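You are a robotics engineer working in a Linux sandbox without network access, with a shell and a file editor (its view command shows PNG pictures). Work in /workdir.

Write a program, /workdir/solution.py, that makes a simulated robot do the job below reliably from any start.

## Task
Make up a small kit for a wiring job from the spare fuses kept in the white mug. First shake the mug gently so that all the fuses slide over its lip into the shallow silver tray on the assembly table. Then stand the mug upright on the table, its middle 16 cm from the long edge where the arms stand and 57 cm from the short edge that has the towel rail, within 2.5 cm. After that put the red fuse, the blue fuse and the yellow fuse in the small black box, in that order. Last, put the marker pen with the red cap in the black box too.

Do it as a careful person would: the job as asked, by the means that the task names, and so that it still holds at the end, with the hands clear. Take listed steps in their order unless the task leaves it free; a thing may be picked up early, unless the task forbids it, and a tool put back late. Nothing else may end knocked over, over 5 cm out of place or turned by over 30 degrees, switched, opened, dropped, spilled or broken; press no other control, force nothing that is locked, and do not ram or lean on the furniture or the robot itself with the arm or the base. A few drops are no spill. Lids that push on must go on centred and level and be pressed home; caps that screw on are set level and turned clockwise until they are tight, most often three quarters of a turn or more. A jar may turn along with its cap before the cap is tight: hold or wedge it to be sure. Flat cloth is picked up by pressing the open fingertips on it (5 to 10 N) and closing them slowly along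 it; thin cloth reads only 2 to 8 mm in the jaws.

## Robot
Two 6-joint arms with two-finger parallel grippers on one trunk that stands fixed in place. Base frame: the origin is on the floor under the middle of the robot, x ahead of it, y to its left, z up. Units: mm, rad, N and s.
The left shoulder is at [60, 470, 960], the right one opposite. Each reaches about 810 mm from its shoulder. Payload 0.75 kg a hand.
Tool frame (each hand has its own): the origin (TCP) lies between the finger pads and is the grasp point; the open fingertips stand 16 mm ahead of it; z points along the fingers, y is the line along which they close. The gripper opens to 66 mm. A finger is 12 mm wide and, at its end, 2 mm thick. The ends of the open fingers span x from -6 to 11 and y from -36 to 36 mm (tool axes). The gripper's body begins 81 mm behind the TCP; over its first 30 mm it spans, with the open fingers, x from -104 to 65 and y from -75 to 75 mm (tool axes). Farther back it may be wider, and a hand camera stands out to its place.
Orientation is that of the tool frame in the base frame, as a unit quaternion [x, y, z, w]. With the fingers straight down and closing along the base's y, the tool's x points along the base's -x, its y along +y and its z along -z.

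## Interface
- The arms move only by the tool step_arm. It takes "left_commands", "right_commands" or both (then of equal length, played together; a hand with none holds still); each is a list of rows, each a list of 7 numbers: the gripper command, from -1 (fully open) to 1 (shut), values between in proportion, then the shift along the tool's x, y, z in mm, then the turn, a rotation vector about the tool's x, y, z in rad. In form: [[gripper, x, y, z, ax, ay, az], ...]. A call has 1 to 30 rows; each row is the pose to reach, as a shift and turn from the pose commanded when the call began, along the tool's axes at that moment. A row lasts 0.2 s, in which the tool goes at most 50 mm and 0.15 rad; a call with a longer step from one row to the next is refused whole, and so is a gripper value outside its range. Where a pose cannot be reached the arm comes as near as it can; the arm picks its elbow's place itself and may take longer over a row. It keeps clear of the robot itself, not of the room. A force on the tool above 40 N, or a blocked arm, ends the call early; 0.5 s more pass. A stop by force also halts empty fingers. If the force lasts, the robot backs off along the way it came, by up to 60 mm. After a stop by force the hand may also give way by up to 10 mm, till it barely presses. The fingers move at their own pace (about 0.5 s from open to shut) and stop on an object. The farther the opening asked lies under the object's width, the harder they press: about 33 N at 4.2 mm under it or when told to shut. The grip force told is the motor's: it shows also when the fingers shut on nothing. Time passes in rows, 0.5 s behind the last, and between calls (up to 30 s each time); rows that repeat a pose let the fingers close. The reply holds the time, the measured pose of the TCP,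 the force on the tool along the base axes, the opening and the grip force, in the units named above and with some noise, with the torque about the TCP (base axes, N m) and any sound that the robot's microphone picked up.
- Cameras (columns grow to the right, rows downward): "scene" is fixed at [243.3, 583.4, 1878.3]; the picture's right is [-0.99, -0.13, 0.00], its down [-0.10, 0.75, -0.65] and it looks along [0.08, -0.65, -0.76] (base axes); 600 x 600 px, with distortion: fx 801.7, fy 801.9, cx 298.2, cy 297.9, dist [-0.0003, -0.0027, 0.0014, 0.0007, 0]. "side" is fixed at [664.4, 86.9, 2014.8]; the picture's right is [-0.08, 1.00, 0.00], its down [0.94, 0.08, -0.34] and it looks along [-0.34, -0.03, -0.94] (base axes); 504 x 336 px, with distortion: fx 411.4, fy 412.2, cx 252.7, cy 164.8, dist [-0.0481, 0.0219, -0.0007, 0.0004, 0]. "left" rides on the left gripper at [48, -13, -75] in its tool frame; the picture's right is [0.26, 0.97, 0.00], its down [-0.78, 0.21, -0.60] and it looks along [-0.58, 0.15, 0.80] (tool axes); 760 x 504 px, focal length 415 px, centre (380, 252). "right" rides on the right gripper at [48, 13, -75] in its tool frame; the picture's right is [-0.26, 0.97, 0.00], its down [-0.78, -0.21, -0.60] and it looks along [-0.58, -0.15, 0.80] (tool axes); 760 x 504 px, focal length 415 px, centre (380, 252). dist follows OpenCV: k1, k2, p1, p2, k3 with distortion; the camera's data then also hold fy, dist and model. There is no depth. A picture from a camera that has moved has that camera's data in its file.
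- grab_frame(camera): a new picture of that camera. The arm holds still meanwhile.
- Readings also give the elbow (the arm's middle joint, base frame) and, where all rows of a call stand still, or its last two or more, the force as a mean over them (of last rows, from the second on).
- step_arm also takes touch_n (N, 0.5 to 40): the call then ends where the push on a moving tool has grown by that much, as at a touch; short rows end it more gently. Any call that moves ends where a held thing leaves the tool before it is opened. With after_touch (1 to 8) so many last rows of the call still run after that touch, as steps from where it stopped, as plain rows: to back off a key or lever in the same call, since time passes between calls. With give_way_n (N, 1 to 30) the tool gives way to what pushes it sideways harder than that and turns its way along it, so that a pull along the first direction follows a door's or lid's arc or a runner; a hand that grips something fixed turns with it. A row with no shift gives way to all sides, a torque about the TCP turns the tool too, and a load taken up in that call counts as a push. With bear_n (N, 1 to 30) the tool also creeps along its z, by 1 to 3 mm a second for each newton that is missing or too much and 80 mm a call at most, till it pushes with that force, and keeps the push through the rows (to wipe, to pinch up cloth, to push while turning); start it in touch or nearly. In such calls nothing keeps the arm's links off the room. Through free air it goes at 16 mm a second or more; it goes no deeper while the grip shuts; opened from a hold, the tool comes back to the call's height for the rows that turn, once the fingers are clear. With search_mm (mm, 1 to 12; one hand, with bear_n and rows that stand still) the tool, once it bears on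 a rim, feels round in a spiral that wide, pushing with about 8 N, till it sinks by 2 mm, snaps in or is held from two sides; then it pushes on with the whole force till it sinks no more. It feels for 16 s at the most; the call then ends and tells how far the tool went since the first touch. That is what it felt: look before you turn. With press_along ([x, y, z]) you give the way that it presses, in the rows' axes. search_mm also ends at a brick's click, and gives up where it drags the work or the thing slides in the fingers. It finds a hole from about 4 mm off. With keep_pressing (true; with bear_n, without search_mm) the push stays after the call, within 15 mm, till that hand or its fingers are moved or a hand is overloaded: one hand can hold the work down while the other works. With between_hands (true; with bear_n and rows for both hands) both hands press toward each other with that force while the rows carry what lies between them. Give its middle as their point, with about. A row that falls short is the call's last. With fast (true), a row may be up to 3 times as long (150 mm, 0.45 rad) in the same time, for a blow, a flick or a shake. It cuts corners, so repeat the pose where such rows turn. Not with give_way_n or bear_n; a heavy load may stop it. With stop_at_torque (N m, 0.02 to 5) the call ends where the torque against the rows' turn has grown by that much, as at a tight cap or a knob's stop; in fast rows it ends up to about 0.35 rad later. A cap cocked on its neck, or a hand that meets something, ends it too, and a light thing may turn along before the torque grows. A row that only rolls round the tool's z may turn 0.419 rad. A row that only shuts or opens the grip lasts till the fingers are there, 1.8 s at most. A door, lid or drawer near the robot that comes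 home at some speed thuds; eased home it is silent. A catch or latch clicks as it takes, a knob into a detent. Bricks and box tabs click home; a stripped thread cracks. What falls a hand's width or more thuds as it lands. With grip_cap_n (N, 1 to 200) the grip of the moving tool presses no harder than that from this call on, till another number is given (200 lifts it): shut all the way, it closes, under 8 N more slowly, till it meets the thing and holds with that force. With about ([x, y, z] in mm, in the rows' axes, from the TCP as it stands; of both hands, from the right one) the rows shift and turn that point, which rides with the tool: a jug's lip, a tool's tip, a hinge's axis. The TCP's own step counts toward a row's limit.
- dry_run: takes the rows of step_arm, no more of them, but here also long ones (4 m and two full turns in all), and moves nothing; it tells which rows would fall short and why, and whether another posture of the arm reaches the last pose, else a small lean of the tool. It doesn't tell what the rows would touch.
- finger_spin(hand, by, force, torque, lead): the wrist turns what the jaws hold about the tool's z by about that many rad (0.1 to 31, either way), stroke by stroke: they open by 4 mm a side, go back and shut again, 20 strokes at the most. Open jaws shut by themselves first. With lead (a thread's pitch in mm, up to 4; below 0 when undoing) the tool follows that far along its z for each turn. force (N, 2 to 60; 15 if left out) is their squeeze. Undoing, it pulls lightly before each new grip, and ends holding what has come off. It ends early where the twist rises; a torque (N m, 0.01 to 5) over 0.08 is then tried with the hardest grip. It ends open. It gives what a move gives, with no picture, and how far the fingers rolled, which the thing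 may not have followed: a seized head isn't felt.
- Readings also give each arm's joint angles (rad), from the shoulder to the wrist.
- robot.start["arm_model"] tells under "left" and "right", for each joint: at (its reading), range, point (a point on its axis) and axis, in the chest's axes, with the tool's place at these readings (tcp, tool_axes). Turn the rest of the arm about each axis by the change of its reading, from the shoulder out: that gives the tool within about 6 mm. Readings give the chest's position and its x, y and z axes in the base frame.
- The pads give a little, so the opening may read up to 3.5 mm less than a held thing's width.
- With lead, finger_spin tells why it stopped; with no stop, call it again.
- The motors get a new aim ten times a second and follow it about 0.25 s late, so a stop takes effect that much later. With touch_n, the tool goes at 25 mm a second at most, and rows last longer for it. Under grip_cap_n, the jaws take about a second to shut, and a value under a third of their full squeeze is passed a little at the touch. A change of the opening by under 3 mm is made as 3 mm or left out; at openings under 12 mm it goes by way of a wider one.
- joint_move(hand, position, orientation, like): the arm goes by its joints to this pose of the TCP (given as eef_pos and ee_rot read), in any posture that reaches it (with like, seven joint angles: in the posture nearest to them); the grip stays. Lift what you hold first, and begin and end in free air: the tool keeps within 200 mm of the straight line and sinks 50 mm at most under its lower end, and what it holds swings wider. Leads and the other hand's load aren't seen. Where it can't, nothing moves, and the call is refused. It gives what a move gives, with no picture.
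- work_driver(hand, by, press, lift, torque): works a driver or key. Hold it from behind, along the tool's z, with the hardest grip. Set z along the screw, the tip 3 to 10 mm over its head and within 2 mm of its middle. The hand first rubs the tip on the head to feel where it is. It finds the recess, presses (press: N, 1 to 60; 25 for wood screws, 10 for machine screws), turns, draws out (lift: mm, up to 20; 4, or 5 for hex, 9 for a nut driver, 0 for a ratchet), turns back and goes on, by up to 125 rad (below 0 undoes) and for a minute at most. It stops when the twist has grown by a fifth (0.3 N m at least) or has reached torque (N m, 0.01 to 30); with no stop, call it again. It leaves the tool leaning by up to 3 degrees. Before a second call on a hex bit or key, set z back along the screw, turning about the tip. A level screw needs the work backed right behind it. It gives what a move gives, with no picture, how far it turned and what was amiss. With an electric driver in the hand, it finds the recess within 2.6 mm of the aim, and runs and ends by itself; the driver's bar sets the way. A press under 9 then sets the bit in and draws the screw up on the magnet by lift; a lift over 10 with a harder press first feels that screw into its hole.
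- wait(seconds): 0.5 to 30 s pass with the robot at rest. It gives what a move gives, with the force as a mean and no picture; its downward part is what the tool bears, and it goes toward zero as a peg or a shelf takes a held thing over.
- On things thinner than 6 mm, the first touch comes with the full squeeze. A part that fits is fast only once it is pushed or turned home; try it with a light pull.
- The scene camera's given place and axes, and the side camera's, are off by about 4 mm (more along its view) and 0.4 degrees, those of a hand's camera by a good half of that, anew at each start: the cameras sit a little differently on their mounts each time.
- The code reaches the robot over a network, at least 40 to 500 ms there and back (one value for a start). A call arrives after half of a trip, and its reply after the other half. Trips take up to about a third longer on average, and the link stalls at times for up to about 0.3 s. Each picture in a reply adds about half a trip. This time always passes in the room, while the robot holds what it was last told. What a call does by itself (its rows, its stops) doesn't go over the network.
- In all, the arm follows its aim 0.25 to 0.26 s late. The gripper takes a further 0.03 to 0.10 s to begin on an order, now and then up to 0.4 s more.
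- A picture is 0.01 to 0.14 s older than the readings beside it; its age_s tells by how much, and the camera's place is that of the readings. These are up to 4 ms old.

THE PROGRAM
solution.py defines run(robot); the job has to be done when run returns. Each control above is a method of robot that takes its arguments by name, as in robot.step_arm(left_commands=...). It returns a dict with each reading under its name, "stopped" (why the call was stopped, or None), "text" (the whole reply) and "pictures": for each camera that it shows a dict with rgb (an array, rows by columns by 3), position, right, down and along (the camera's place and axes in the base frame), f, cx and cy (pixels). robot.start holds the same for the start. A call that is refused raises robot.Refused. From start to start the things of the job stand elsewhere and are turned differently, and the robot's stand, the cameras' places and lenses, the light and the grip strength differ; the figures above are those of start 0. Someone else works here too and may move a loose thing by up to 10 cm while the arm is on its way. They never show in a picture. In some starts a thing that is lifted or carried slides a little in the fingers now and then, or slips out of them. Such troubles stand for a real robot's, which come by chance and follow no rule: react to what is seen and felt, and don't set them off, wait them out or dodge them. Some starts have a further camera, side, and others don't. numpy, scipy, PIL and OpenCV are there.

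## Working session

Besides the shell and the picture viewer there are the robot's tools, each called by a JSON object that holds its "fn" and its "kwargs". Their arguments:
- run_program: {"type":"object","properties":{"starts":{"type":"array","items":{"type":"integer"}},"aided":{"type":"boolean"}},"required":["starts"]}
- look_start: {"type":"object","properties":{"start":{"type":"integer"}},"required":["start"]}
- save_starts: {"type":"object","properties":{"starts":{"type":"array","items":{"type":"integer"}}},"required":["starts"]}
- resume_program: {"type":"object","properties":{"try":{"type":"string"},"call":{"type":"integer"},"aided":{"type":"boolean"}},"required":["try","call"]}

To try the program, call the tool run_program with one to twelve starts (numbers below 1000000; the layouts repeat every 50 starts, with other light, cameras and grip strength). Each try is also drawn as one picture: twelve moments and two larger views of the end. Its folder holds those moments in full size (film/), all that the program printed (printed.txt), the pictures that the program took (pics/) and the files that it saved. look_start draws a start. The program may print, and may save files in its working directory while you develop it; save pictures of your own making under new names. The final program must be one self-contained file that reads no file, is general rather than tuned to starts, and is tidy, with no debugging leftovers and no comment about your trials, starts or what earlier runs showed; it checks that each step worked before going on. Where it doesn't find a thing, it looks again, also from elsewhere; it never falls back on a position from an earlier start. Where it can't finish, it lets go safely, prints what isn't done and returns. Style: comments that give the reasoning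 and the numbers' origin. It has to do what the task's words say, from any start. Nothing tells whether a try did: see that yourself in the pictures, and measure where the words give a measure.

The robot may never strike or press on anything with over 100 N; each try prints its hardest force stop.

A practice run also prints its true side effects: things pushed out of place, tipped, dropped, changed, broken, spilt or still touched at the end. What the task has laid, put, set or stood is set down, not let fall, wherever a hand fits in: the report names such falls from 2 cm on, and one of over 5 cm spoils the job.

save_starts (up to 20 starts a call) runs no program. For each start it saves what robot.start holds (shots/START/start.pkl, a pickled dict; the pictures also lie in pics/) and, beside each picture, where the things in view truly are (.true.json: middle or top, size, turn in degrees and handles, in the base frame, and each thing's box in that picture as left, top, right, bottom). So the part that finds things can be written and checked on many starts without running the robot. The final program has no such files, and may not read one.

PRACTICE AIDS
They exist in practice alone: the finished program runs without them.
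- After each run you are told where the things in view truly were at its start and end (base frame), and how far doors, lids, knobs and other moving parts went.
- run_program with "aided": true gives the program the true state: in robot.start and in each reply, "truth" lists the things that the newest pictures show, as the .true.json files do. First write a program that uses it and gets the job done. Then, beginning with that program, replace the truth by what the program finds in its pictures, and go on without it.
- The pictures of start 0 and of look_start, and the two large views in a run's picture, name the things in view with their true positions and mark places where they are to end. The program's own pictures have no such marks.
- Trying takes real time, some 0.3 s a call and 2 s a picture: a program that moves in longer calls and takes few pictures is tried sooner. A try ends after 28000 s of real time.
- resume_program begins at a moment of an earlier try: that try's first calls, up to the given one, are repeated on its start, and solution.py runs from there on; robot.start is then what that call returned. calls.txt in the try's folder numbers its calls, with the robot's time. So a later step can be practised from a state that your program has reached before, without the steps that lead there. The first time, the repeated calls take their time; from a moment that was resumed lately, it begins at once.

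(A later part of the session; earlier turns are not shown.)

{"fn": "run_program", "kwargs": {"starts": [2046,2047,2048,2049,2050,2051,2052,2053,2054,2055,2056,2057]}}

```text
start 2046: the program ran to its end; ended at 492 s after 253 calls; force stops 0; side effects: none; picture: runs/048_start2046/film.png
truly, at the start (base frame, mm): mug middle [412.0, 130.0, 967.0], turned -180.0 degrees; parts tray middle [460.0, -37.0, 935.0], turned -89.0 degrees; assembly table top [682.0, -223.0, 920.0], turned -90.0 degrees; fuse middle [432.0, 118.0, 931.0], turned -90.0 degrees; parts tray middle [333.0, -226.0, 947.0], turned -77.0 degrees; fuse middle [432.0, 143.0, 936.0], turned -90.0 degrees; fuse middle [432.0, 145.0, 943.0], turned -98.0 degrees; marker pen middle [325.0, -64.0, 929.0], turned 87.0 degrees; radiator cap middle [570.0, 435.0, 935.0], turned -10.0 degrees; sponge middle [585.0, -400.0, 936.0]; cap tester pump handle middle [656.0, 520.0, 1063.0], turned to -0.0 degrees (shut 0.0, open 35.0); cap tester bleed button middle [634.0, 564.0, 941.0], slid to -0.0 (shut 0.0, open 6.0); fuel injector middle [575.0, -170.0, 995.0], turned -90.0 degrees
truly, at the end (base frame, mm): mug middle [421.0, 119.0, 967.0], turned -138.0 degrees; parts tray middle [461.0, -36.0, 935.0], turned -89.0 degrees; assembly table top [682.0, -223.0, 920.0], turned -90.0 degrees; fuse middle [345.0, -228.0, 928.0], turned -125.0 degrees; parts tray middle [334.0, -224.0, 947.0], turned -77.0 degrees; fuse middle [338.0, -181.0, 928.0], turned 28.0 degrees; fuse middle [296.0, -235.0, 928.0], turned -171.0 degrees; marker pen middle [336.0, -220.0, 941.0], turned 149.0 degrees; radiator cap middle [570.0, 435.0, 935.0], turned -10.0 degrees; sponge middle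 [585.0, -400.0, 936.0]; fuel injector middle [575.0, -170.0, 995.0], turned -90.0 degrees
truly, parts that move: cap tester pump handle turns from 0 (shut) to 35 (open) degrees: -0 at the start, -0 to -0 on the way, -0 at the end; cap tester bleed button slides from 0 (shut) to 6 (open) mm: -0 at the start, -0 to -0 on the way, -0 at the end; ring filer crank turns from 0 (shut) to 360 (open) degrees: 0 at the start, 0 to 0 on the way, 0 at the end
Setback: the pen isn't where it was
All done.

start 2047: the program ran to its end; ended at 935 s after 442 calls; force stops 0; side effects: none; picture: runs/048_start2047/film.png
truly, at the start (base frame, mm): mug middle [412.0, 80.0, 967.0], turned -180.0 degrees; parts tray middle [411.0, -38.0, 935.0], turned 1.0 degrees; assembly table top [682.0, -272.0, 920.0], turned -90.0 degrees; fuse middle [432.0, 68.0, 931.0], turned -90.0 degrees; parts tray middle [423.0, -319.0, 947.0], turned -79.0 degrees; fuse middle [432.0, 93.0, 936.0], turned -90.0 degrees; fuse middle [432.0, 95.0, 943.0], turned -98.0 degrees; marker pen middle [308.0, -177.0, 929.0], turned -76.0 degrees; radiator cap middle [570.0, 385.0, 935.0], turned -10.0 degrees; sponge middle [585.0, -450.0, 936.0]; cap tester pump handle middle [656.0, 470.0, 1063.0], turned to -0.0 degrees (shut 0.0, open 35.0); cap tester bleed button middle [634.0, 514.0, 941.0], slid to -0.0 (shut 0.0, open 6.0); fuel injector middle [575.0, -220.0, 995.0], turned -90.0 degrees; piston middle [670.0, -330.0, 972.0], turned -70.0 degrees
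truly, at the end (base frame, mm): mug middle [422.0, 72.0, 967.0], turned -163.0 degrees; parts tray middle [406.0, -37.0, 935.0], turned 0.0 degrees; assembly table top [682.0, -272.0, 920.0], turned -90.0 degrees; fuse middle [424.0, -323.0, 928.0], turned 108.0 degrees; parts tray middle [426.0, -324.0, 947.0], turned -80.0 degrees; fuse middle [455.0, -352.0, 928.0], turned -132.0 degrees; fuse middle [424.0, -287.0, 928.0], turned -176.0 degrees; marker pen middle [427.0, -325.0, 942.0], turned -122.0 degrees; sponge middle [585.0, -450.0, 936.0]; radiator cap middle [570.0, 385.0, 935.0], turned -10.0 degrees; cap tester pump handle middle [656.0, 470.0, 1063.0], turned to -0.0 degrees (shut 0.0, open 35.0); cap tester bleed button middle [634.0, 514.0, 941.0], slid to -0.0 (shut 0.0, open 6.0); fuel injector middle [575.0, -220.0, 995.0], turned -90.0 degrees; piston middle [670.0, -330.0, 972.0], turned -70.0 degrees
truly, parts that move: cap tester pump handle turns from 0 (shut) to 35 (open) degrees: -0 at the start, -0 to -0 on the way, -0 at the end; cap tester bleed button slides from 0 (shut) to 6 (open) mm: -0 at the start, -0 to -0 on the way, -0 at the end; ring filer crank turns from 0 (shut) to 360 (open) degrees: 0 at the start, 0 to 0 on the way, 0 at the end
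Setback: the right arm was stopped: stopped in row 10 (right hand): the held thing left the tool; the commanded pose is now the measured one
All done.

start 2048: the program ran to its end; ended at 535 s after 266 calls; force stops 0; side effects: none; picture: runs/048_start2048/film.png
truly, at the start (base frame, mm): mug middle [412.0, 130.0, 967.0], turned -180.0 degrees; parts tray middle [430.0, -13.0, 935.0], turned -27.0 degrees; assembly table top [682.0, -223.0, 920.0], turned -90.0 degrees; fuse middle [432.0, 118.0, 931.0], turned -90.0 degrees; parts tray middle [405.0, -231.0, 947.0], turned 107.0 degrees; fuse middle [432.0, 143.0, 936.0], turned -90.0 degrees; fuse middle [432.0, 145.0, 943.0], turned -98.0 degrees; marker pen middle [300.0, -35.0, 929.0], turned 94.0 degrees; sponge middle [585.0, -400.0, 936.0]; spanner middle [575.0, 20.0, 923.0], turned -86.0 degrees; fuel injector middle [575.0, -170.0, 995.0], turned -90.0 degrees; radiator cap middle [570.0, 435.0, 935.0], turned -10.0 degrees
truly, at the end (base frame, mm): mug middle [419.0, 115.0, 967.0], turned -165.0 degrees; parts tray middle [431.0, -13.0, 935.0], turned -27.0 degrees; assembly table top [682.0, -223.0, 920.0], turned -90.0 degrees; fuse middle [434.0, -241.0, 936.0], turned -149.0 degrees; parts tray middle [410.0, -214.0, 947.0], turned 107.0 degrees; fuse middle [431.0, -244.0, 928.0], turned -148.0 degrees; fuse middle [407.0, -204.0, 928.0], turned -67.0 degrees; marker pen middle [410.0, -213.0, 945.0], turned 157.0 degrees; radiator cap middle [570.0, 435.0, 935.0], turned -10.0 degrees; sponge middle [585.0, -400.0, 936.0]; cap tester pump handle middle [656.0, 520.0, 1063.0], turned to -0.0 degrees (shut 0.0, open 35.0); cap tester bleed button middle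 [634.0, 564.0, 941.0], slid to -0.0 (shut 0.0, open 6.0); fuel injector middle [575.0, -170.0, 995.0], turned -90.0 degrees
truly, parts that move: cap tester pump handle turns from 0 (shut) to 35 (open) degrees: -0 at the start, -0 to -0 on the way, -0 at the end; cap tester bleed button slides from 0 (shut) to 6 (open) mm: -0 at the start, -0 to -0 on the way, -0 at the end; ring filer crank turns from 0 (shut) to 360 (open) degrees: 0 at the start, 0 to 0 on the way, 0 at the end
Setback: the fingers didn't close on the blue fuse alone
Setback: a finger landed beside the blue fuse on something else
Setback: can't make out how the blue fuse lies
All done.

start 2049: the program ran to its end; ended at 518 s after 234 calls; force stops 0; side effects: none; picture: runs/048_start2049/film.png
truly, at the start (base frame, mm): mug middle [412.0, 80.0, 967.0], turned 180.0 degrees; parts tray middle [445.0, -61.0, 935.0], turned -25.0 degrees; assembly table top [682.0, -273.0, 920.0], turned -90.0 degrees; fuse middle [432.0, 68.0, 931.0], turned -90.0 degrees; parts tray middle [414.0, -328.0, 947.0], turned -114.0 degrees; fuse middle [432.0, 95.0, 943.0], turned -98.0 degrees; marker pen middle [303.0, -118.0, 929.0], turned -92.0 degrees; fuel injector middle [575.0, -220.0, 995.0], turned -90.0 degrees; spanner middle [575.0, -30.0, 923.0], turned -86.0 degrees
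truly, at the end (base frame, mm): mug middle [410.0, 85.0, 967.0], turned -153.0 degrees; parts tray middle [451.0, -54.0, 935.0], turned -26.0 degrees; assembly table top [682.0, -273.0, 920.0], turned -90.0 degrees; fuse middle [424.0, -324.0, 928.0], turned -21.0 degrees; parts tray middle [422.0, -325.0, 947.0], turned -115.0 degrees; fuse middle [432.0, -289.0, 928.0], turned -112.0 degrees; fuse middle [426.0, -364.0, 928.0], turned -171.0 degrees; marker pen middle [420.0, -320.0, 940.0], turned -157.0 degrees; sponge middle [585.0, -450.0, 936.0]; radiator cap middle [570.0, 385.0, 935.0], turned -10.0 degrees; cap tester pump handle middle [656.0, 470.0, 1063.0], turned to -0.0 degrees (shut 0.0, open 35.0); cap tester bleed button middle [634.0, 514.0, 941.0], slid to -0.0 (shut 0.0, open 6.0); fuel injector middle [575.0, -220.0, 995.0], turned -90.0 degrees; piston middle [670.0, -330.0, 972.0], turned -70.0 degrees
truly, parts that move: cap tester pump handle turns from 0 (shut) to 35 (open) degrees: -0 at the start, -0 to -0 on the way, -0 at the end; cap tester bleed button slides from 0 (shut) to 6 (open) mm: -0 at the start, -0 to -0 on the way, -0 at the end; ring filer crank turns from 0 (shut) to 360 (open) degrees: 0 at the start, 0 to 0 on the way, 0 at the end
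All done.

start 2050: the program ran to its end; ended at 610 s after 319 calls; force stops 0; side effects: none; picture: runs/048_start2050/film.png
truly, at the start (base frame, mm): mug middle [462.0, 80.0, 967.0], turned -180.0 degrees; parts tray middle [520.0, -98.0, 935.0], turned -94.0 degrees; assembly table top [732.0, -272.0, 920.0], turned -90.0 degrees; fuse middle [482.0, 68.0, 931.0], turned -90.0 degrees; parts tray middle [389.0, -360.0, 947.0], turned -6.0 degrees; fuse middle [482.0, 93.0, 936.0], turned -90.0 degrees; fuse middle [482.0, 95.0, 943.0], turned -98.0 degrees; marker pen middle [365.0, -116.0, 929.0], turned 88.0 degrees; radiator cap middle [620.0, 385.0, 935.0], turned -10.0 degrees; sponge middle [635.0, -450.0, 936.0]; cap tester pump handle middle [706.0, 470.0, 1063.0], turned to -0.0 degrees (shut 0.0, open 35.0); cap tester bleed button middle [684.0, 514.0, 941.0], slid to -0.0 (shut 0.0, open 6.0); fuel injector middle [625.0, -220.0, 995.0], turned -90.0 degrees
truly, at the end (base frame, mm): mug middle [460.0, 89.0, 967.0], turned 159.0 degrees; parts tray middle [519.0, -99.0, 935.0], turned -92.0 degrees; assembly table top [732.0, -272.0, 920.0], turned -90.0 degrees; fuse middle [396.0, -368.0, 928.0], turned 167.0 degrees; parts tray middle [393.0, -366.0, 947.0], turned -7.0 degrees; fuse middle [361.0, -359.0, 928.0], turned 78.0 degrees; fuse middle [430.0, -372.0, 928.0], turned -10.0 degrees; marker pen middle [389.0, -365.0, 941.0], turned 35.0 degrees; sponge middle [635.0, -450.0, 936.0]; radiator cap middle [620.0, 385.0, 935.0], turned -10.0 degrees; cap tester pump handle middle [706.0, 470.0, 1063.0], turned to -0.0 degrees (shut 0.0, open 35.0); fuel injector middle [625.0, -220.0, 995.0], turned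 -90.0 degrees; cap tester bleed button middle [684.0, 514.0, 941.0], slid to -0.0 (shut 0.0, open 6.0)
truly, parts that move: cap tester pump handle turns from 0 (shut) to 35 (open) degrees: -0 at the start, -0 to -0 on the way, -0 at the end; cap tester bleed button slides from 0 (shut) to 6 (open) mm: -0 at the start, -0 to -0 on the way, -0 at the end; ring filer crank turns from 0 (shut) to 360 (open) degrees: 0 at the start, 0 to 0 on the way, 0 at the end
Setback: the right arm was stopped: stopped in row 22 (right hand): the held thing left the tool; the commanded pose is now the measured one
Setback: can't find the blue fuse
All done.

start 2051: the program ran to its end; ended at 483 s after 242 calls; force stops 0; side effects: none; picture: runs/048_start2051/film.png
truly, at the start (base frame, mm): mug middle [412.0, 30.0, 967.0], turned 180.0 degrees; parts tray middle [477.0, -122.0, 935.0], turned 92.0 degrees; assembly table top [682.0, -323.0, 920.0], turned -90.0 degrees; fuse middle [432.0, 18.0, 931.0], turned -90.0 degrees; parts tray middle [406.0, -349.0, 947.0], turned 73.0 degrees; fuse middle [432.0, 45.0, 943.0], turned -98.0 degrees; marker pen middle [292.0, -158.0, 929.0], turned -84.0 degrees; cap tester pump handle middle [656.0, 420.0, 1063.0], turned to -0.0 degrees (shut 0.0, open 35.0); radiator cap middle [570.0, 335.0, 935.0], turned -10.0 degrees; fuel injector middle [575.0, -270.0, 995.0], turned -90.0 degrees; cap tester bleed button middle [634.0, 464.0, 941.0], slid to -0.0 (shut 0.0, open 6.0); spanner middle [575.0, -80.0, 923.0], turned -86.0 degrees
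truly, at the end (base frame, mm): mug middle [419.0, 35.0, 967.0], turned 148.0 degrees; parts tray middle [480.0, -109.0, 935.0], turned 92.0 degrees; assembly table top [682.0, -323.0, 920.0], turned -90.0 degrees; fuse middle [412.0, -352.0, 928.0], turned -150.0 degrees; parts tray middle [407.0, -347.0, 947.0], turned 73.0 degrees; fuse middle [423.0, -314.0, 928.0], turned -118.0 degrees; fuse middle [408.0, -388.0, 928.0], turned -89.0 degrees; marker pen middle [408.0, -351.0, 941.0], turned -149.0 degrees; sponge middle [585.0, -500.0, 936.0]; cap tester pump handle middle [656.0, 420.0, 1063.0], turned to -0.0 degrees (shut 0.0, open 35.0); radiator cap middle [570.0, 335.0, 935.0], turned -10.0 degrees; fuel injector middle [575.0, -270.0, 995.0], turned -90.0 degrees; cap tester bleed button middle [634.0, 464.0, 941.0], slid to -0.0 (shut 0.0, open 6.0); piston middle [670.0, -380.0, 972.0], turned -70.0 degrees
truly, parts that move: cap tester pump handle turns from 0 (shut) to 35 (open) degrees: -0 at the start, -0 to -0 on the way, -0 at the end; cap tester bleed button slides from 0 (shut) to 6 (open) mm: -0 at the start, -0 to -0 on the way, -0 at the end; ring filer crank turns from 0 (shut) to 360 (open) degrees: 0 at the start, 0 to 0 on the way, 0 at the end
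All done.

start 2052: the program ran to its end; ended at 565 s after 306 calls; force stops 0; side effects: none; picture: runs/048_start2052/film.png
truly, at the start (base frame, mm): mug middle [412.0, 130.0, 967.0], turned -180.0 degrees; parts tray middle [383.0, 21.0, 935.0], turned 179.0 degrees; assembly table top [682.0, -223.0, 920.0], turned -90.0 degrees; fuse middle [432.0, 118.0, 931.0], turned -90.0 degrees; parts tray middle [387.0, -331.0, 947.0], turned 92.0 degrees; fuse middle [432.0, 143.0, 936.0], turned -90.0 degrees; fuse middle [432.0, 145.0, 943.0], turned -98.0 degrees; marker pen middle [327.0, -144.0, 929.0], turned -83.0 degrees; sponge middle [585.0, -400.0, 936.0]; spanner middle [575.0, 20.0, 923.0], turned -86.0 degrees; fuel injector middle [575.0, -170.0, 995.0], turned -90.0 degrees
truly, at the end (base frame, mm): mug middle [417.0, 119.0, 967.0], turned -167.0 degrees; parts tray middle [381.0, 14.0, 935.0], turned 178.0 degrees; assembly table top [682.0, -223.0, 920.0], turned -90.0 degrees; fuse middle [381.0, -324.0, 928.0], turned -76.0 degrees; parts tray middle [386.0, -326.0, 947.0], turned 92.0 degrees; fuse middle [423.0, -313.0, 928.0], turned -170.0 degrees; fuse middle [397.0, -353.0, 928.0], turned -167.0 degrees; marker pen middle [386.0, -324.0, 941.0], turned -45.0 degrees; radiator cap middle [570.0, 435.0, 935.0], turned -10.0 degrees; sponge middle [585.0, -400.0, 936.0]; fuel injector middle [575.0, -170.0, 995.0], turned -90.0 degrees
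truly, parts that move: cap tester bleed button slides from 0 (shut) to 6 (open) mm: -0 at the start, -0 to -0 on the way, -0 at the end; cap tester pump handle turns from 0 (shut) to 35 (open) degrees: -0 at the start, -0 to -0 on the way, -0 at the end; ring filer crank turns from 0 (shut) to 360 (open) degrees: 0 at the start, 0 to 0 on the way, 0 at the end
All done.

start 2053: the program ran to its end; ended at 567 s after 292 calls; force stops 0; side effects: none; picture: runs/048_start2053/film.png
truly, at the start (base frame, mm): mug middle [412.0, 130.0, 967.0], turned -180.0 degrees; parts tray middle [441.0, -88.0, 935.0], turned -128.0 degrees; assembly table top [682.0, -223.0, 920.0], turned -90.0 degrees; fuse middle [432.0, 118.0, 931.0], turned -90.0 degrees; parts tray middle [397.0, -306.0, 947.0], turned -56.0 degrees; fuse middle [432.0, 143.0, 936.0], turned -90.0 degrees; fuse middle [432.0, 145.0, 943.0], turned -98.0 degrees; marker pen middle [300.0, 9.0, 929.0], turned 91.0 degrees; sponge middle [585.0, -400.0, 936.0]; spanner middle [575.0, 20.0, 923.0], turned -86.0 degrees; fuel injector middle [575.0, -170.0, 995.0], turned -90.0 degrees; radiator cap middle [570.0, 435.0, 935.0], turned -10.0 degrees
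truly, at the end (base frame, mm): mug middle [421.0, 112.0, 967.0], turned -124.0 degrees; parts tray middle [443.0, -85.0, 935.0], turned -128.0 degrees; assembly table top [682.0, -223.0, 920.0], turned -90.0 degrees; fuse middle [401.0, -306.0, 928.0], turned 131.0 degrees; parts tray middle [398.0, -311.0, 947.0], turned -56.0 degrees; fuse middle [418.0, -332.0, 928.0], turned 39.0 degrees; fuse middle [362.0, -301.0, 940.0], turned -138.0 degrees; marker pen middle [393.0, -312.0, 941.0], turned 82.0 degrees; radiator cap middle [570.0, 435.0, 935.0], turned -10.0 degrees; sponge middle [585.0, -400.0, 936.0]; cap tester pump handle middle [656.0, 520.0, 1063.0], turned to -0.0 degrees (shut 0.0, open 35.0); cap tester bleed button middle [634.0, 564.0, 941.0], slid to -0.0 (shut 0.0, open 6.0); fuel injector middle [575.0, -170.0, 995.0], turned -90.0 degrees
truly, parts that move: cap tester pump handle turns from 0 (shut) to 35 (open) degrees: -0 at the start, -0 to -0 on the way, -0 at the end; cap tester bleed button slides from 0 (shut) to 6 (open) mm: -0 at the start, -0 to -0 on the way, -0 at the end; ring filer crank turns from 0 (shut) to 360 (open) degrees: 0 at the start, 0 to 0 on the way, 0 at the end
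All done.

start 2054: the program ran to its end; ended at 465 s after 247 calls; force stops 0; side effects: none; picture: runs/048_start2054/film.png
truly, at the start (base frame, mm): mug middle [412.0, 130.0, 967.0], turned -180.0 degrees; parts tray middle [462.0, -25.0, 935.0], turned -71.0 degrees; assembly table top [682.0, -223.0, 920.0], turned -90.0 degrees; fuse middle [432.0, 118.0, 931.0], turned -90.0 degrees; parts tray middle [398.0, -315.0, 947.0], turned 106.0 degrees; fuse middle [432.0, 145.0, 943.0], turned -98.0 degrees; marker pen middle [307.0, -24.0, 929.0], turned -125.0 degrees; sponge middle [585.0, -400.0, 936.0]; spanner middle [575.0, 20.0, 923.0], turned -86.0 degrees; fuel injector middle [575.0, -170.0, 995.0], turned -90.0 degrees; radiator cap middle [570.0, 435.0, 935.0], turned -10.0 degrees
truly, at the end (base frame, mm): mug middle [415.0, 132.0, 967.0], turned -168.0 degrees; parts tray middle [462.0, -25.0, 935.0], turned -71.0 degrees; assembly table top [682.0, -223.0, 920.0], turned -90.0 degrees; fuse middle [401.0, -273.0, 928.0], turned -78.0 degrees; parts tray middle [405.0, -315.0, 947.0], turned 107.0 degrees; fuse middle [409.0, -309.0, 928.0], turned -80.0 degrees; fuse middle [427.0, -345.0, 928.0], turned -63.0 degrees; marker pen middle [415.0, -315.0, 941.0], turned 146.0 degrees; radiator cap middle [570.0, 435.0, 935.0], turned -10.0 degrees; sponge middle [585.0, -400.0, 936.0]; fuel injector middle [575.0, -170.0, 995.0], turned -90.0 degrees
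truly, parts that move: cap tester pump handle turns from 0 (shut) to 35 (open) degrees: -0 at the start, -0 to -0 on the way, -0 at the end; cap tester bleed button slides from 0 (shut) to 6 (open) mm: -0 at the start, -0 to -0 on the way, -0 at the end; ring filer crank turns from 0 (shut) to 360 (open) degrees: 0 at the start, 0 to 0 on the way, 0 at the end
All done.

start 2055: the program ran to its end; ended at 452 s after 237 calls; force stops 0; side effects: none; picture: runs/048_start2055/film.png
truly, at the start (base frame, mm): mug middle [462.0, 130.0, 967.0], turned -180.0 degrees; parts tray middle [470.0, -75.0, 935.0], turned 108.0 degrees; assembly table top [732.0, -223.0, 920.0], turned -90.0 degrees; fuse middle [482.0, 118.0, 931.0], turned -90.0 degrees; parts tray middle [464.0, -280.0, 947.0], turned -65.0 degrees; fuse middle [482.0, 143.0, 936.0], turned -90.0 degrees; fuse middle [482.0, 145.0, 943.0], turned -98.0 degrees; marker pen middle [348.0, -147.0, 929.0], turned -96.0 degrees; radiator cap middle [620.0, 435.0, 935.0], turned -10.0 degrees; sponge middle [635.0, -400.0, 936.0]; cap tester pump handle middle [706.0, 520.0, 1063.0], turned to -0.0 degrees (shut 0.0, open 35.0)
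truly, at the end (base frame, mm): mug middle [466.0, 118.0, 967.0], turned -173.0 degrees; parts tray middle [471.0, -79.0, 935.0], turned 108.0 degrees; assembly table top [732.0, -223.0, 920.0], turned -90.0 degrees; fuse middle [483.0, -295.0, 928.0], turned 113.0 degrees; parts tray middle [465.0, -279.0, 947.0], turned -66.0 degrees; fuse middle [459.0, -259.0, 928.0], turned -155.0 degrees; fuse middle [442.0, -307.0, 928.0], turned -64.0 degrees; marker pen middle [465.0, -278.0, 941.0], turned -109.0 degrees; radiator cap middle [620.0, 435.0, 935.0], turned -10.0 degrees; sponge middle [635.0, -400.0, 936.0]; cap tester pump handle middle [706.0, 520.0, 1063.0], turned to -0.0 degrees (shut 0.0, open 35.0)
truly, parts that move: cap tester pump handle turns from 0 (shut) to 35 (open) degrees: -0 at the start, -0 to -0 on the way, -0 at the end; cap tester bleed button slides from 0 (shut) to 6 (open) mm: -0 at the start, -0 to -0 on the way, -0 at the end; ring filer crank turns from 0 (shut) to 360 (open) degrees: 0 at the start, 0 to 0 on the way, 0 at the end
All done.

start 2056: the program ran to its end; ended at 475 s after 236 calls; force stops 0; side effects: none; picture: runs/048_start2056/film.png
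truly, at the start (base frame, mm): mug middle [412.0, 130.0, 967.0], turned -180.0 degrees; parts tray middle [440.0, -55.0, 935.0], turned -84.0 degrees; assembly table top [682.0, -223.0, 920.0], turned -90.0 degrees; fuse middle [432.0, 118.0, 931.0], turned -90.0 degrees; parts tray middle [415.0, -250.0, 947.0], turned -18.0 degrees; fuse middle [432.0, 145.0, 943.0], turned -98.0 degrees; marker pen middle [296.0, -27.0, 929.0], turned 94.0 degrees; radiator cap middle [570.0, 435.0, 935.0], turned -10.0 degrees; sponge middle [585.0, -400.0, 936.0]; cap tester pump handle middle [656.0, 520.0, 1063.0], turned to -0.0 degrees (shut 0.0, open 35.0); cap tester bleed button middle [634.0, 564.0, 941.0], slid to -0.0 (shut 0.0, open 6.0); fuel injector middle [575.0, -170.0, 995.0], turned -90.0 degrees
truly, at the end (base frame, mm): mug middle [423.0, 120.0, 967.0], turned -158.0 degrees; parts tray middle [443.0, -59.0, 935.0], turned -82.0 degrees; assembly table top [682.0, -223.0, 920.0], turned -90.0 degrees; fuse middle [423.0, -255.0, 928.0], turned -86.0 degrees; parts tray middle [419.0, -254.0, 947.0], turned -18.0 degrees; fuse middle [399.0, -226.0, 928.0], turned -150.0 degrees; fuse middle [416.0, -292.0, 928.0], turned -14.0 degrees; marker pen middle [422.0, -258.0, 941.0], turned 24.0 degrees; radiator cap middle [570.0, 435.0, 935.0], turned -10.0 degrees; sponge middle [585.0, -400.0, 936.0]; cap tester pump handle middle [656.0, 520.0, 1063.0], turned to -0.0 degrees (shut 0.0, open 35.0); cap tester bleed button middle [634.0, 564.0, 941.0], slid to -0.0 (shut 0.0, open 6.0); fuel injector middle [575.0, -170.0, 995.0], turned -90.0 degrees
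truly, parts that move: cap tester pump handle turns from 0 (shut) to 35 (open) degrees: -0 at the start, -0 to -0 on the way, -0 at the end; cap tester bleed button slides from 0 (shut) to 6 (open) mm: -0 at the start, -0 to -0 on the way, -0 at the end; ring filer crank turns from 0 (shut) to 360 (open) degrees: 0 at the start, 0 to 0 on the way, 0 at the end
All done.

start 2057: the program ran to its end; ended at 450 s after 235 calls; force stops 0; side effects: none; picture: runs/048_start2057/film.png
truly, at the start (base frame, mm): mug middle [462.0, 80.0, 967.0], turned -180.0 degrees; parts tray middle [492.0, -68.0, 935.0], turned 65.0 degrees; assembly table top [732.0, -272.0, 920.0], turned -90.0 degrees; fuse middle [482.0, 68.0, 931.0], turned -90.0 degrees; parts tray middle [391.0, -293.0, 947.0], turned -119.0 degrees; fuse middle [482.0, 93.0, 936.0], turned -90.0 degrees; fuse middle [482.0, 95.0, 943.0], turned -98.0 degrees; marker pen middle [350.0, -39.0, 929.0], turned 86.0 degrees; radiator cap middle [620.0, 385.0, 935.0], turned -10.0 degrees; sponge middle [635.0, -450.0, 936.0]; cap tester pump handle middle [706.0, 470.0, 1063.0], turned to -0.0 degrees (shut 0.0, open 35.0); cap tester bleed button middle [684.0, 514.0, 941.0], slid to -0.0 (shut 0.0, open 6.0); fuel injector middle [625.0, -220.0, 995.0], turned -90.0 degrees
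truly, at the end (base frame, mm): mug middle [467.0, 78.0, 967.0], turned -173.0 degrees; parts tray middle [492.0, -66.0, 935.0], turned 66.0 degrees; assembly table top [732.0, -272.0, 920.0], turned -90.0 degrees; fuse middle [391.0, -298.0, 928.0], turned -38.0 degrees; parts tray middle [391.0, -295.0, 947.0], turned -119.0 degrees; fuse middle [435.0, -285.0, 928.0], turned -59.0 degrees; fuse middle [387.0, -254.0, 928.0], turned 180.0 degrees; marker pen middle [390.0, -302.0, 941.0], turned 18.0 degrees; sponge middle [635.0, -450.0, 936.0]; radiator cap middle [620.0, 385.0, 935.0], turned -10.0 degrees; cap tester pump handle middle [706.0, 470.0, 1063.0], turned to -0.0 degrees (shut 0.0, open 35.0); fuel injector middle [625.0, -220.0, 995.0], turned -90.0 degrees
truly, parts that move: cap tester pump handle turns from 0 (shut) to 35 (open) degrees: -0 at the start, -0 to -0 on the way, -0 at the end; cap tester bleed button slides from 0 (shut) to 6 (open) mm: -0 at the start, -0 to -0 on the way, -0 at the end; ring filer crank turns from 0 (shut) to 360 (open) degrees: 0 at the start, 0 to 0 on the way, 0 at the end
All done.
```

```bash
cd /workdir; md5sum solution.py; ls runs | tail -15; ls runs/048_start2048; cat runs/048_start2048/printed.txt
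```

```text
ee3209d17bb213fa34baf8b8db7fb006  solution.py
047_start1043
047_start1044
047_start1045
048_start2046
048_start2047
048_start2048
048_start2049
048_start2050
048_start2051
048_start2052
048_start2053
048_start2054
048_start2055
048_start2056
048_start2057
calls.txt
film
film.png
pics
printed.txt
solution.py
Setback: the fingers didn't close on the blue fuse alone
Setback: a finger landed beside the blue fuse on something else
Setback: can't make out how the blue fuse lies
All done.
```

View /workdir/runs/048_start2048/film.png

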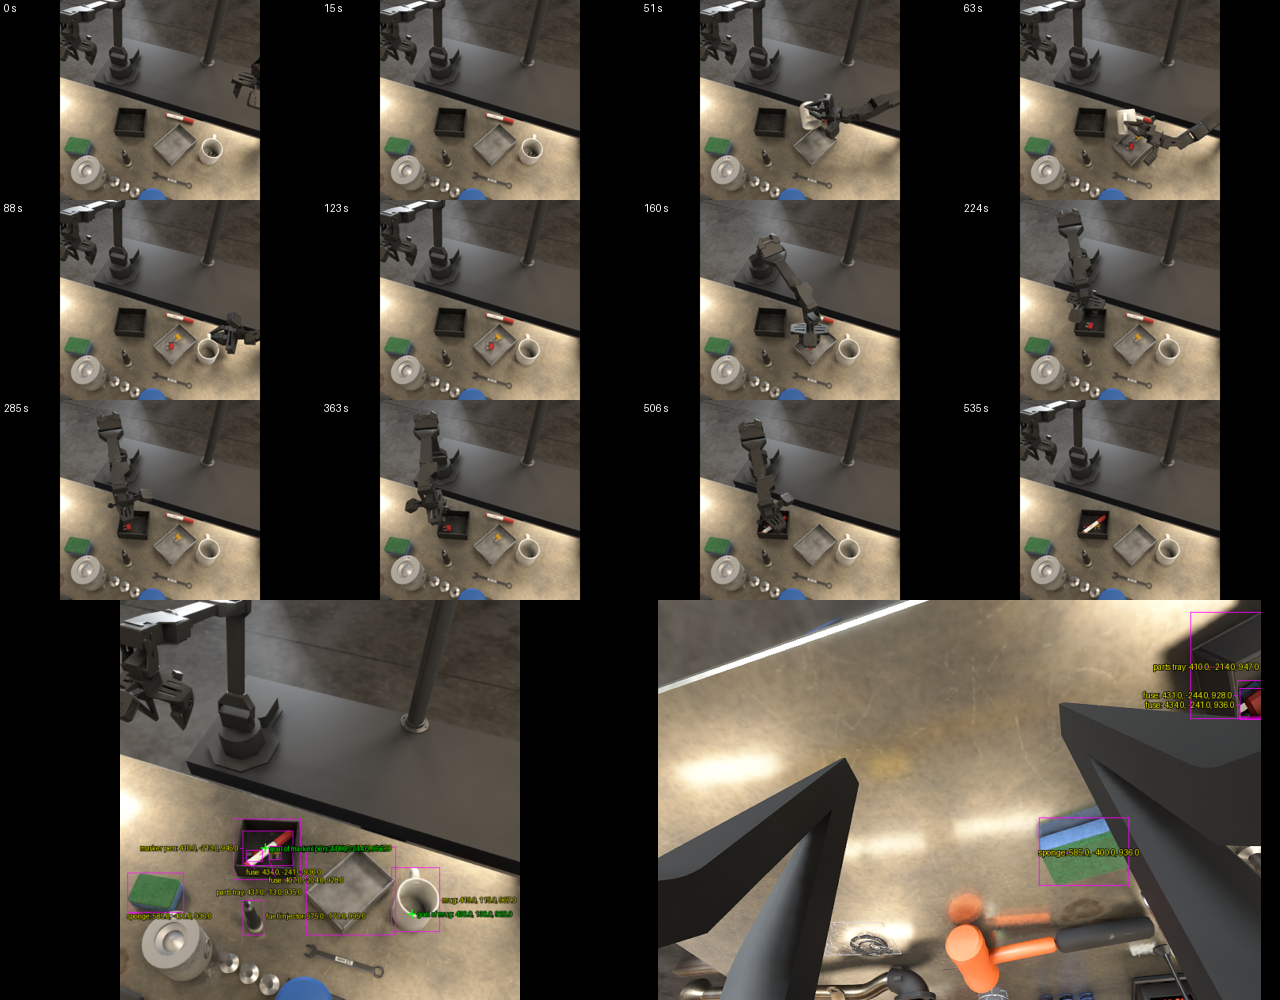

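```bash
cd /workdir; ls runs/048_start2048/pics | head -200 | tr '\n' ' '; echo; ls runs/048_start2048/film; wc -l runs/048_start2048/calls.txt; head -5 runs/048_start2048/calls.txt | cut -c1-250
```

```text
000_left.json 000_left.png 000_right.json 000_right.png 000_scene.json 000_scene.png 000_side.json 000_side.png 002_scene.json 002_scene.png 003_side.json 003_side.png 004_scene.json 004_scene.png 006_left.json 006_left.png 009_left.json 009_left.png 011_scene.json 011_scene.png 012_scene.json 012_scene.png 014_left.json 014_left.png 019_left.json 019_left.png 022_left.json 022_left.png 033_left.json 033_left.png 037_scene.json 037_scene.png 039_scene.json 039_scene.png 041_scene.json 041_scene.png 043_scene.json 043_scene.png 045_scene.json 045_scene.png 050_left.json 050_left.png 075_right.json 075_right.png 078_scene.json 078_scene.png 080_right.json 080_right.png 083_right.json 083_right.png 088_right.json 088_right.png 090_right.json 090_right.png 104_right.json 104_right.png 106_right.json 106_right.png 128_right.json 128_right.png 129_right.json 129_right.png 132_right.json 132_right.png 137_right.json 137_right.png 143_right.json 143_right.png 145_right.json 145_right.png 159_right.json 159_right.png 162_right.json 162_right.png 167_right.json 167_right.png 169_right.json 169_right.png 184_right.json 184_right.png 186_right.json 186_right.png 191_right.json 191_right.png 197_right.json 197_right.png 202_right.json 202_right.png 209_right.json 209_right.png 210_right.json 210_right.png 212_right.json 212_right.png 217_right.json 217_right.png 219_right.json 219_right.png 235_right.json 235_right.png 237_right.json 237_right.png 257_right.json 257_right.png 258_right.json 258_right.png 261_right.json 261_right.png 265_right.json 265_right.png 267_right.json 267_right.png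 279_right.json 279_right.png 281_right.json 281_right.png 298_right.json 298_right.png 300_right.json 300_right.png 302_scene.json 302_scene.png 
00_0s.png
01_15s.png
02_51s.png
03_63s.png
04_88s.png
05_123s.png
06_160s.png
07_224s.png
08_285s.png
09_363s.png
10_506s.png
11_535s.png
266 runs/048_start2048/calls.txt
1 3.0 s step_arm
2 3.1 s grab_frame
3 3.7 s grab_frame
4 4.2 s grab_frame
5 8.9 s step_arm
```

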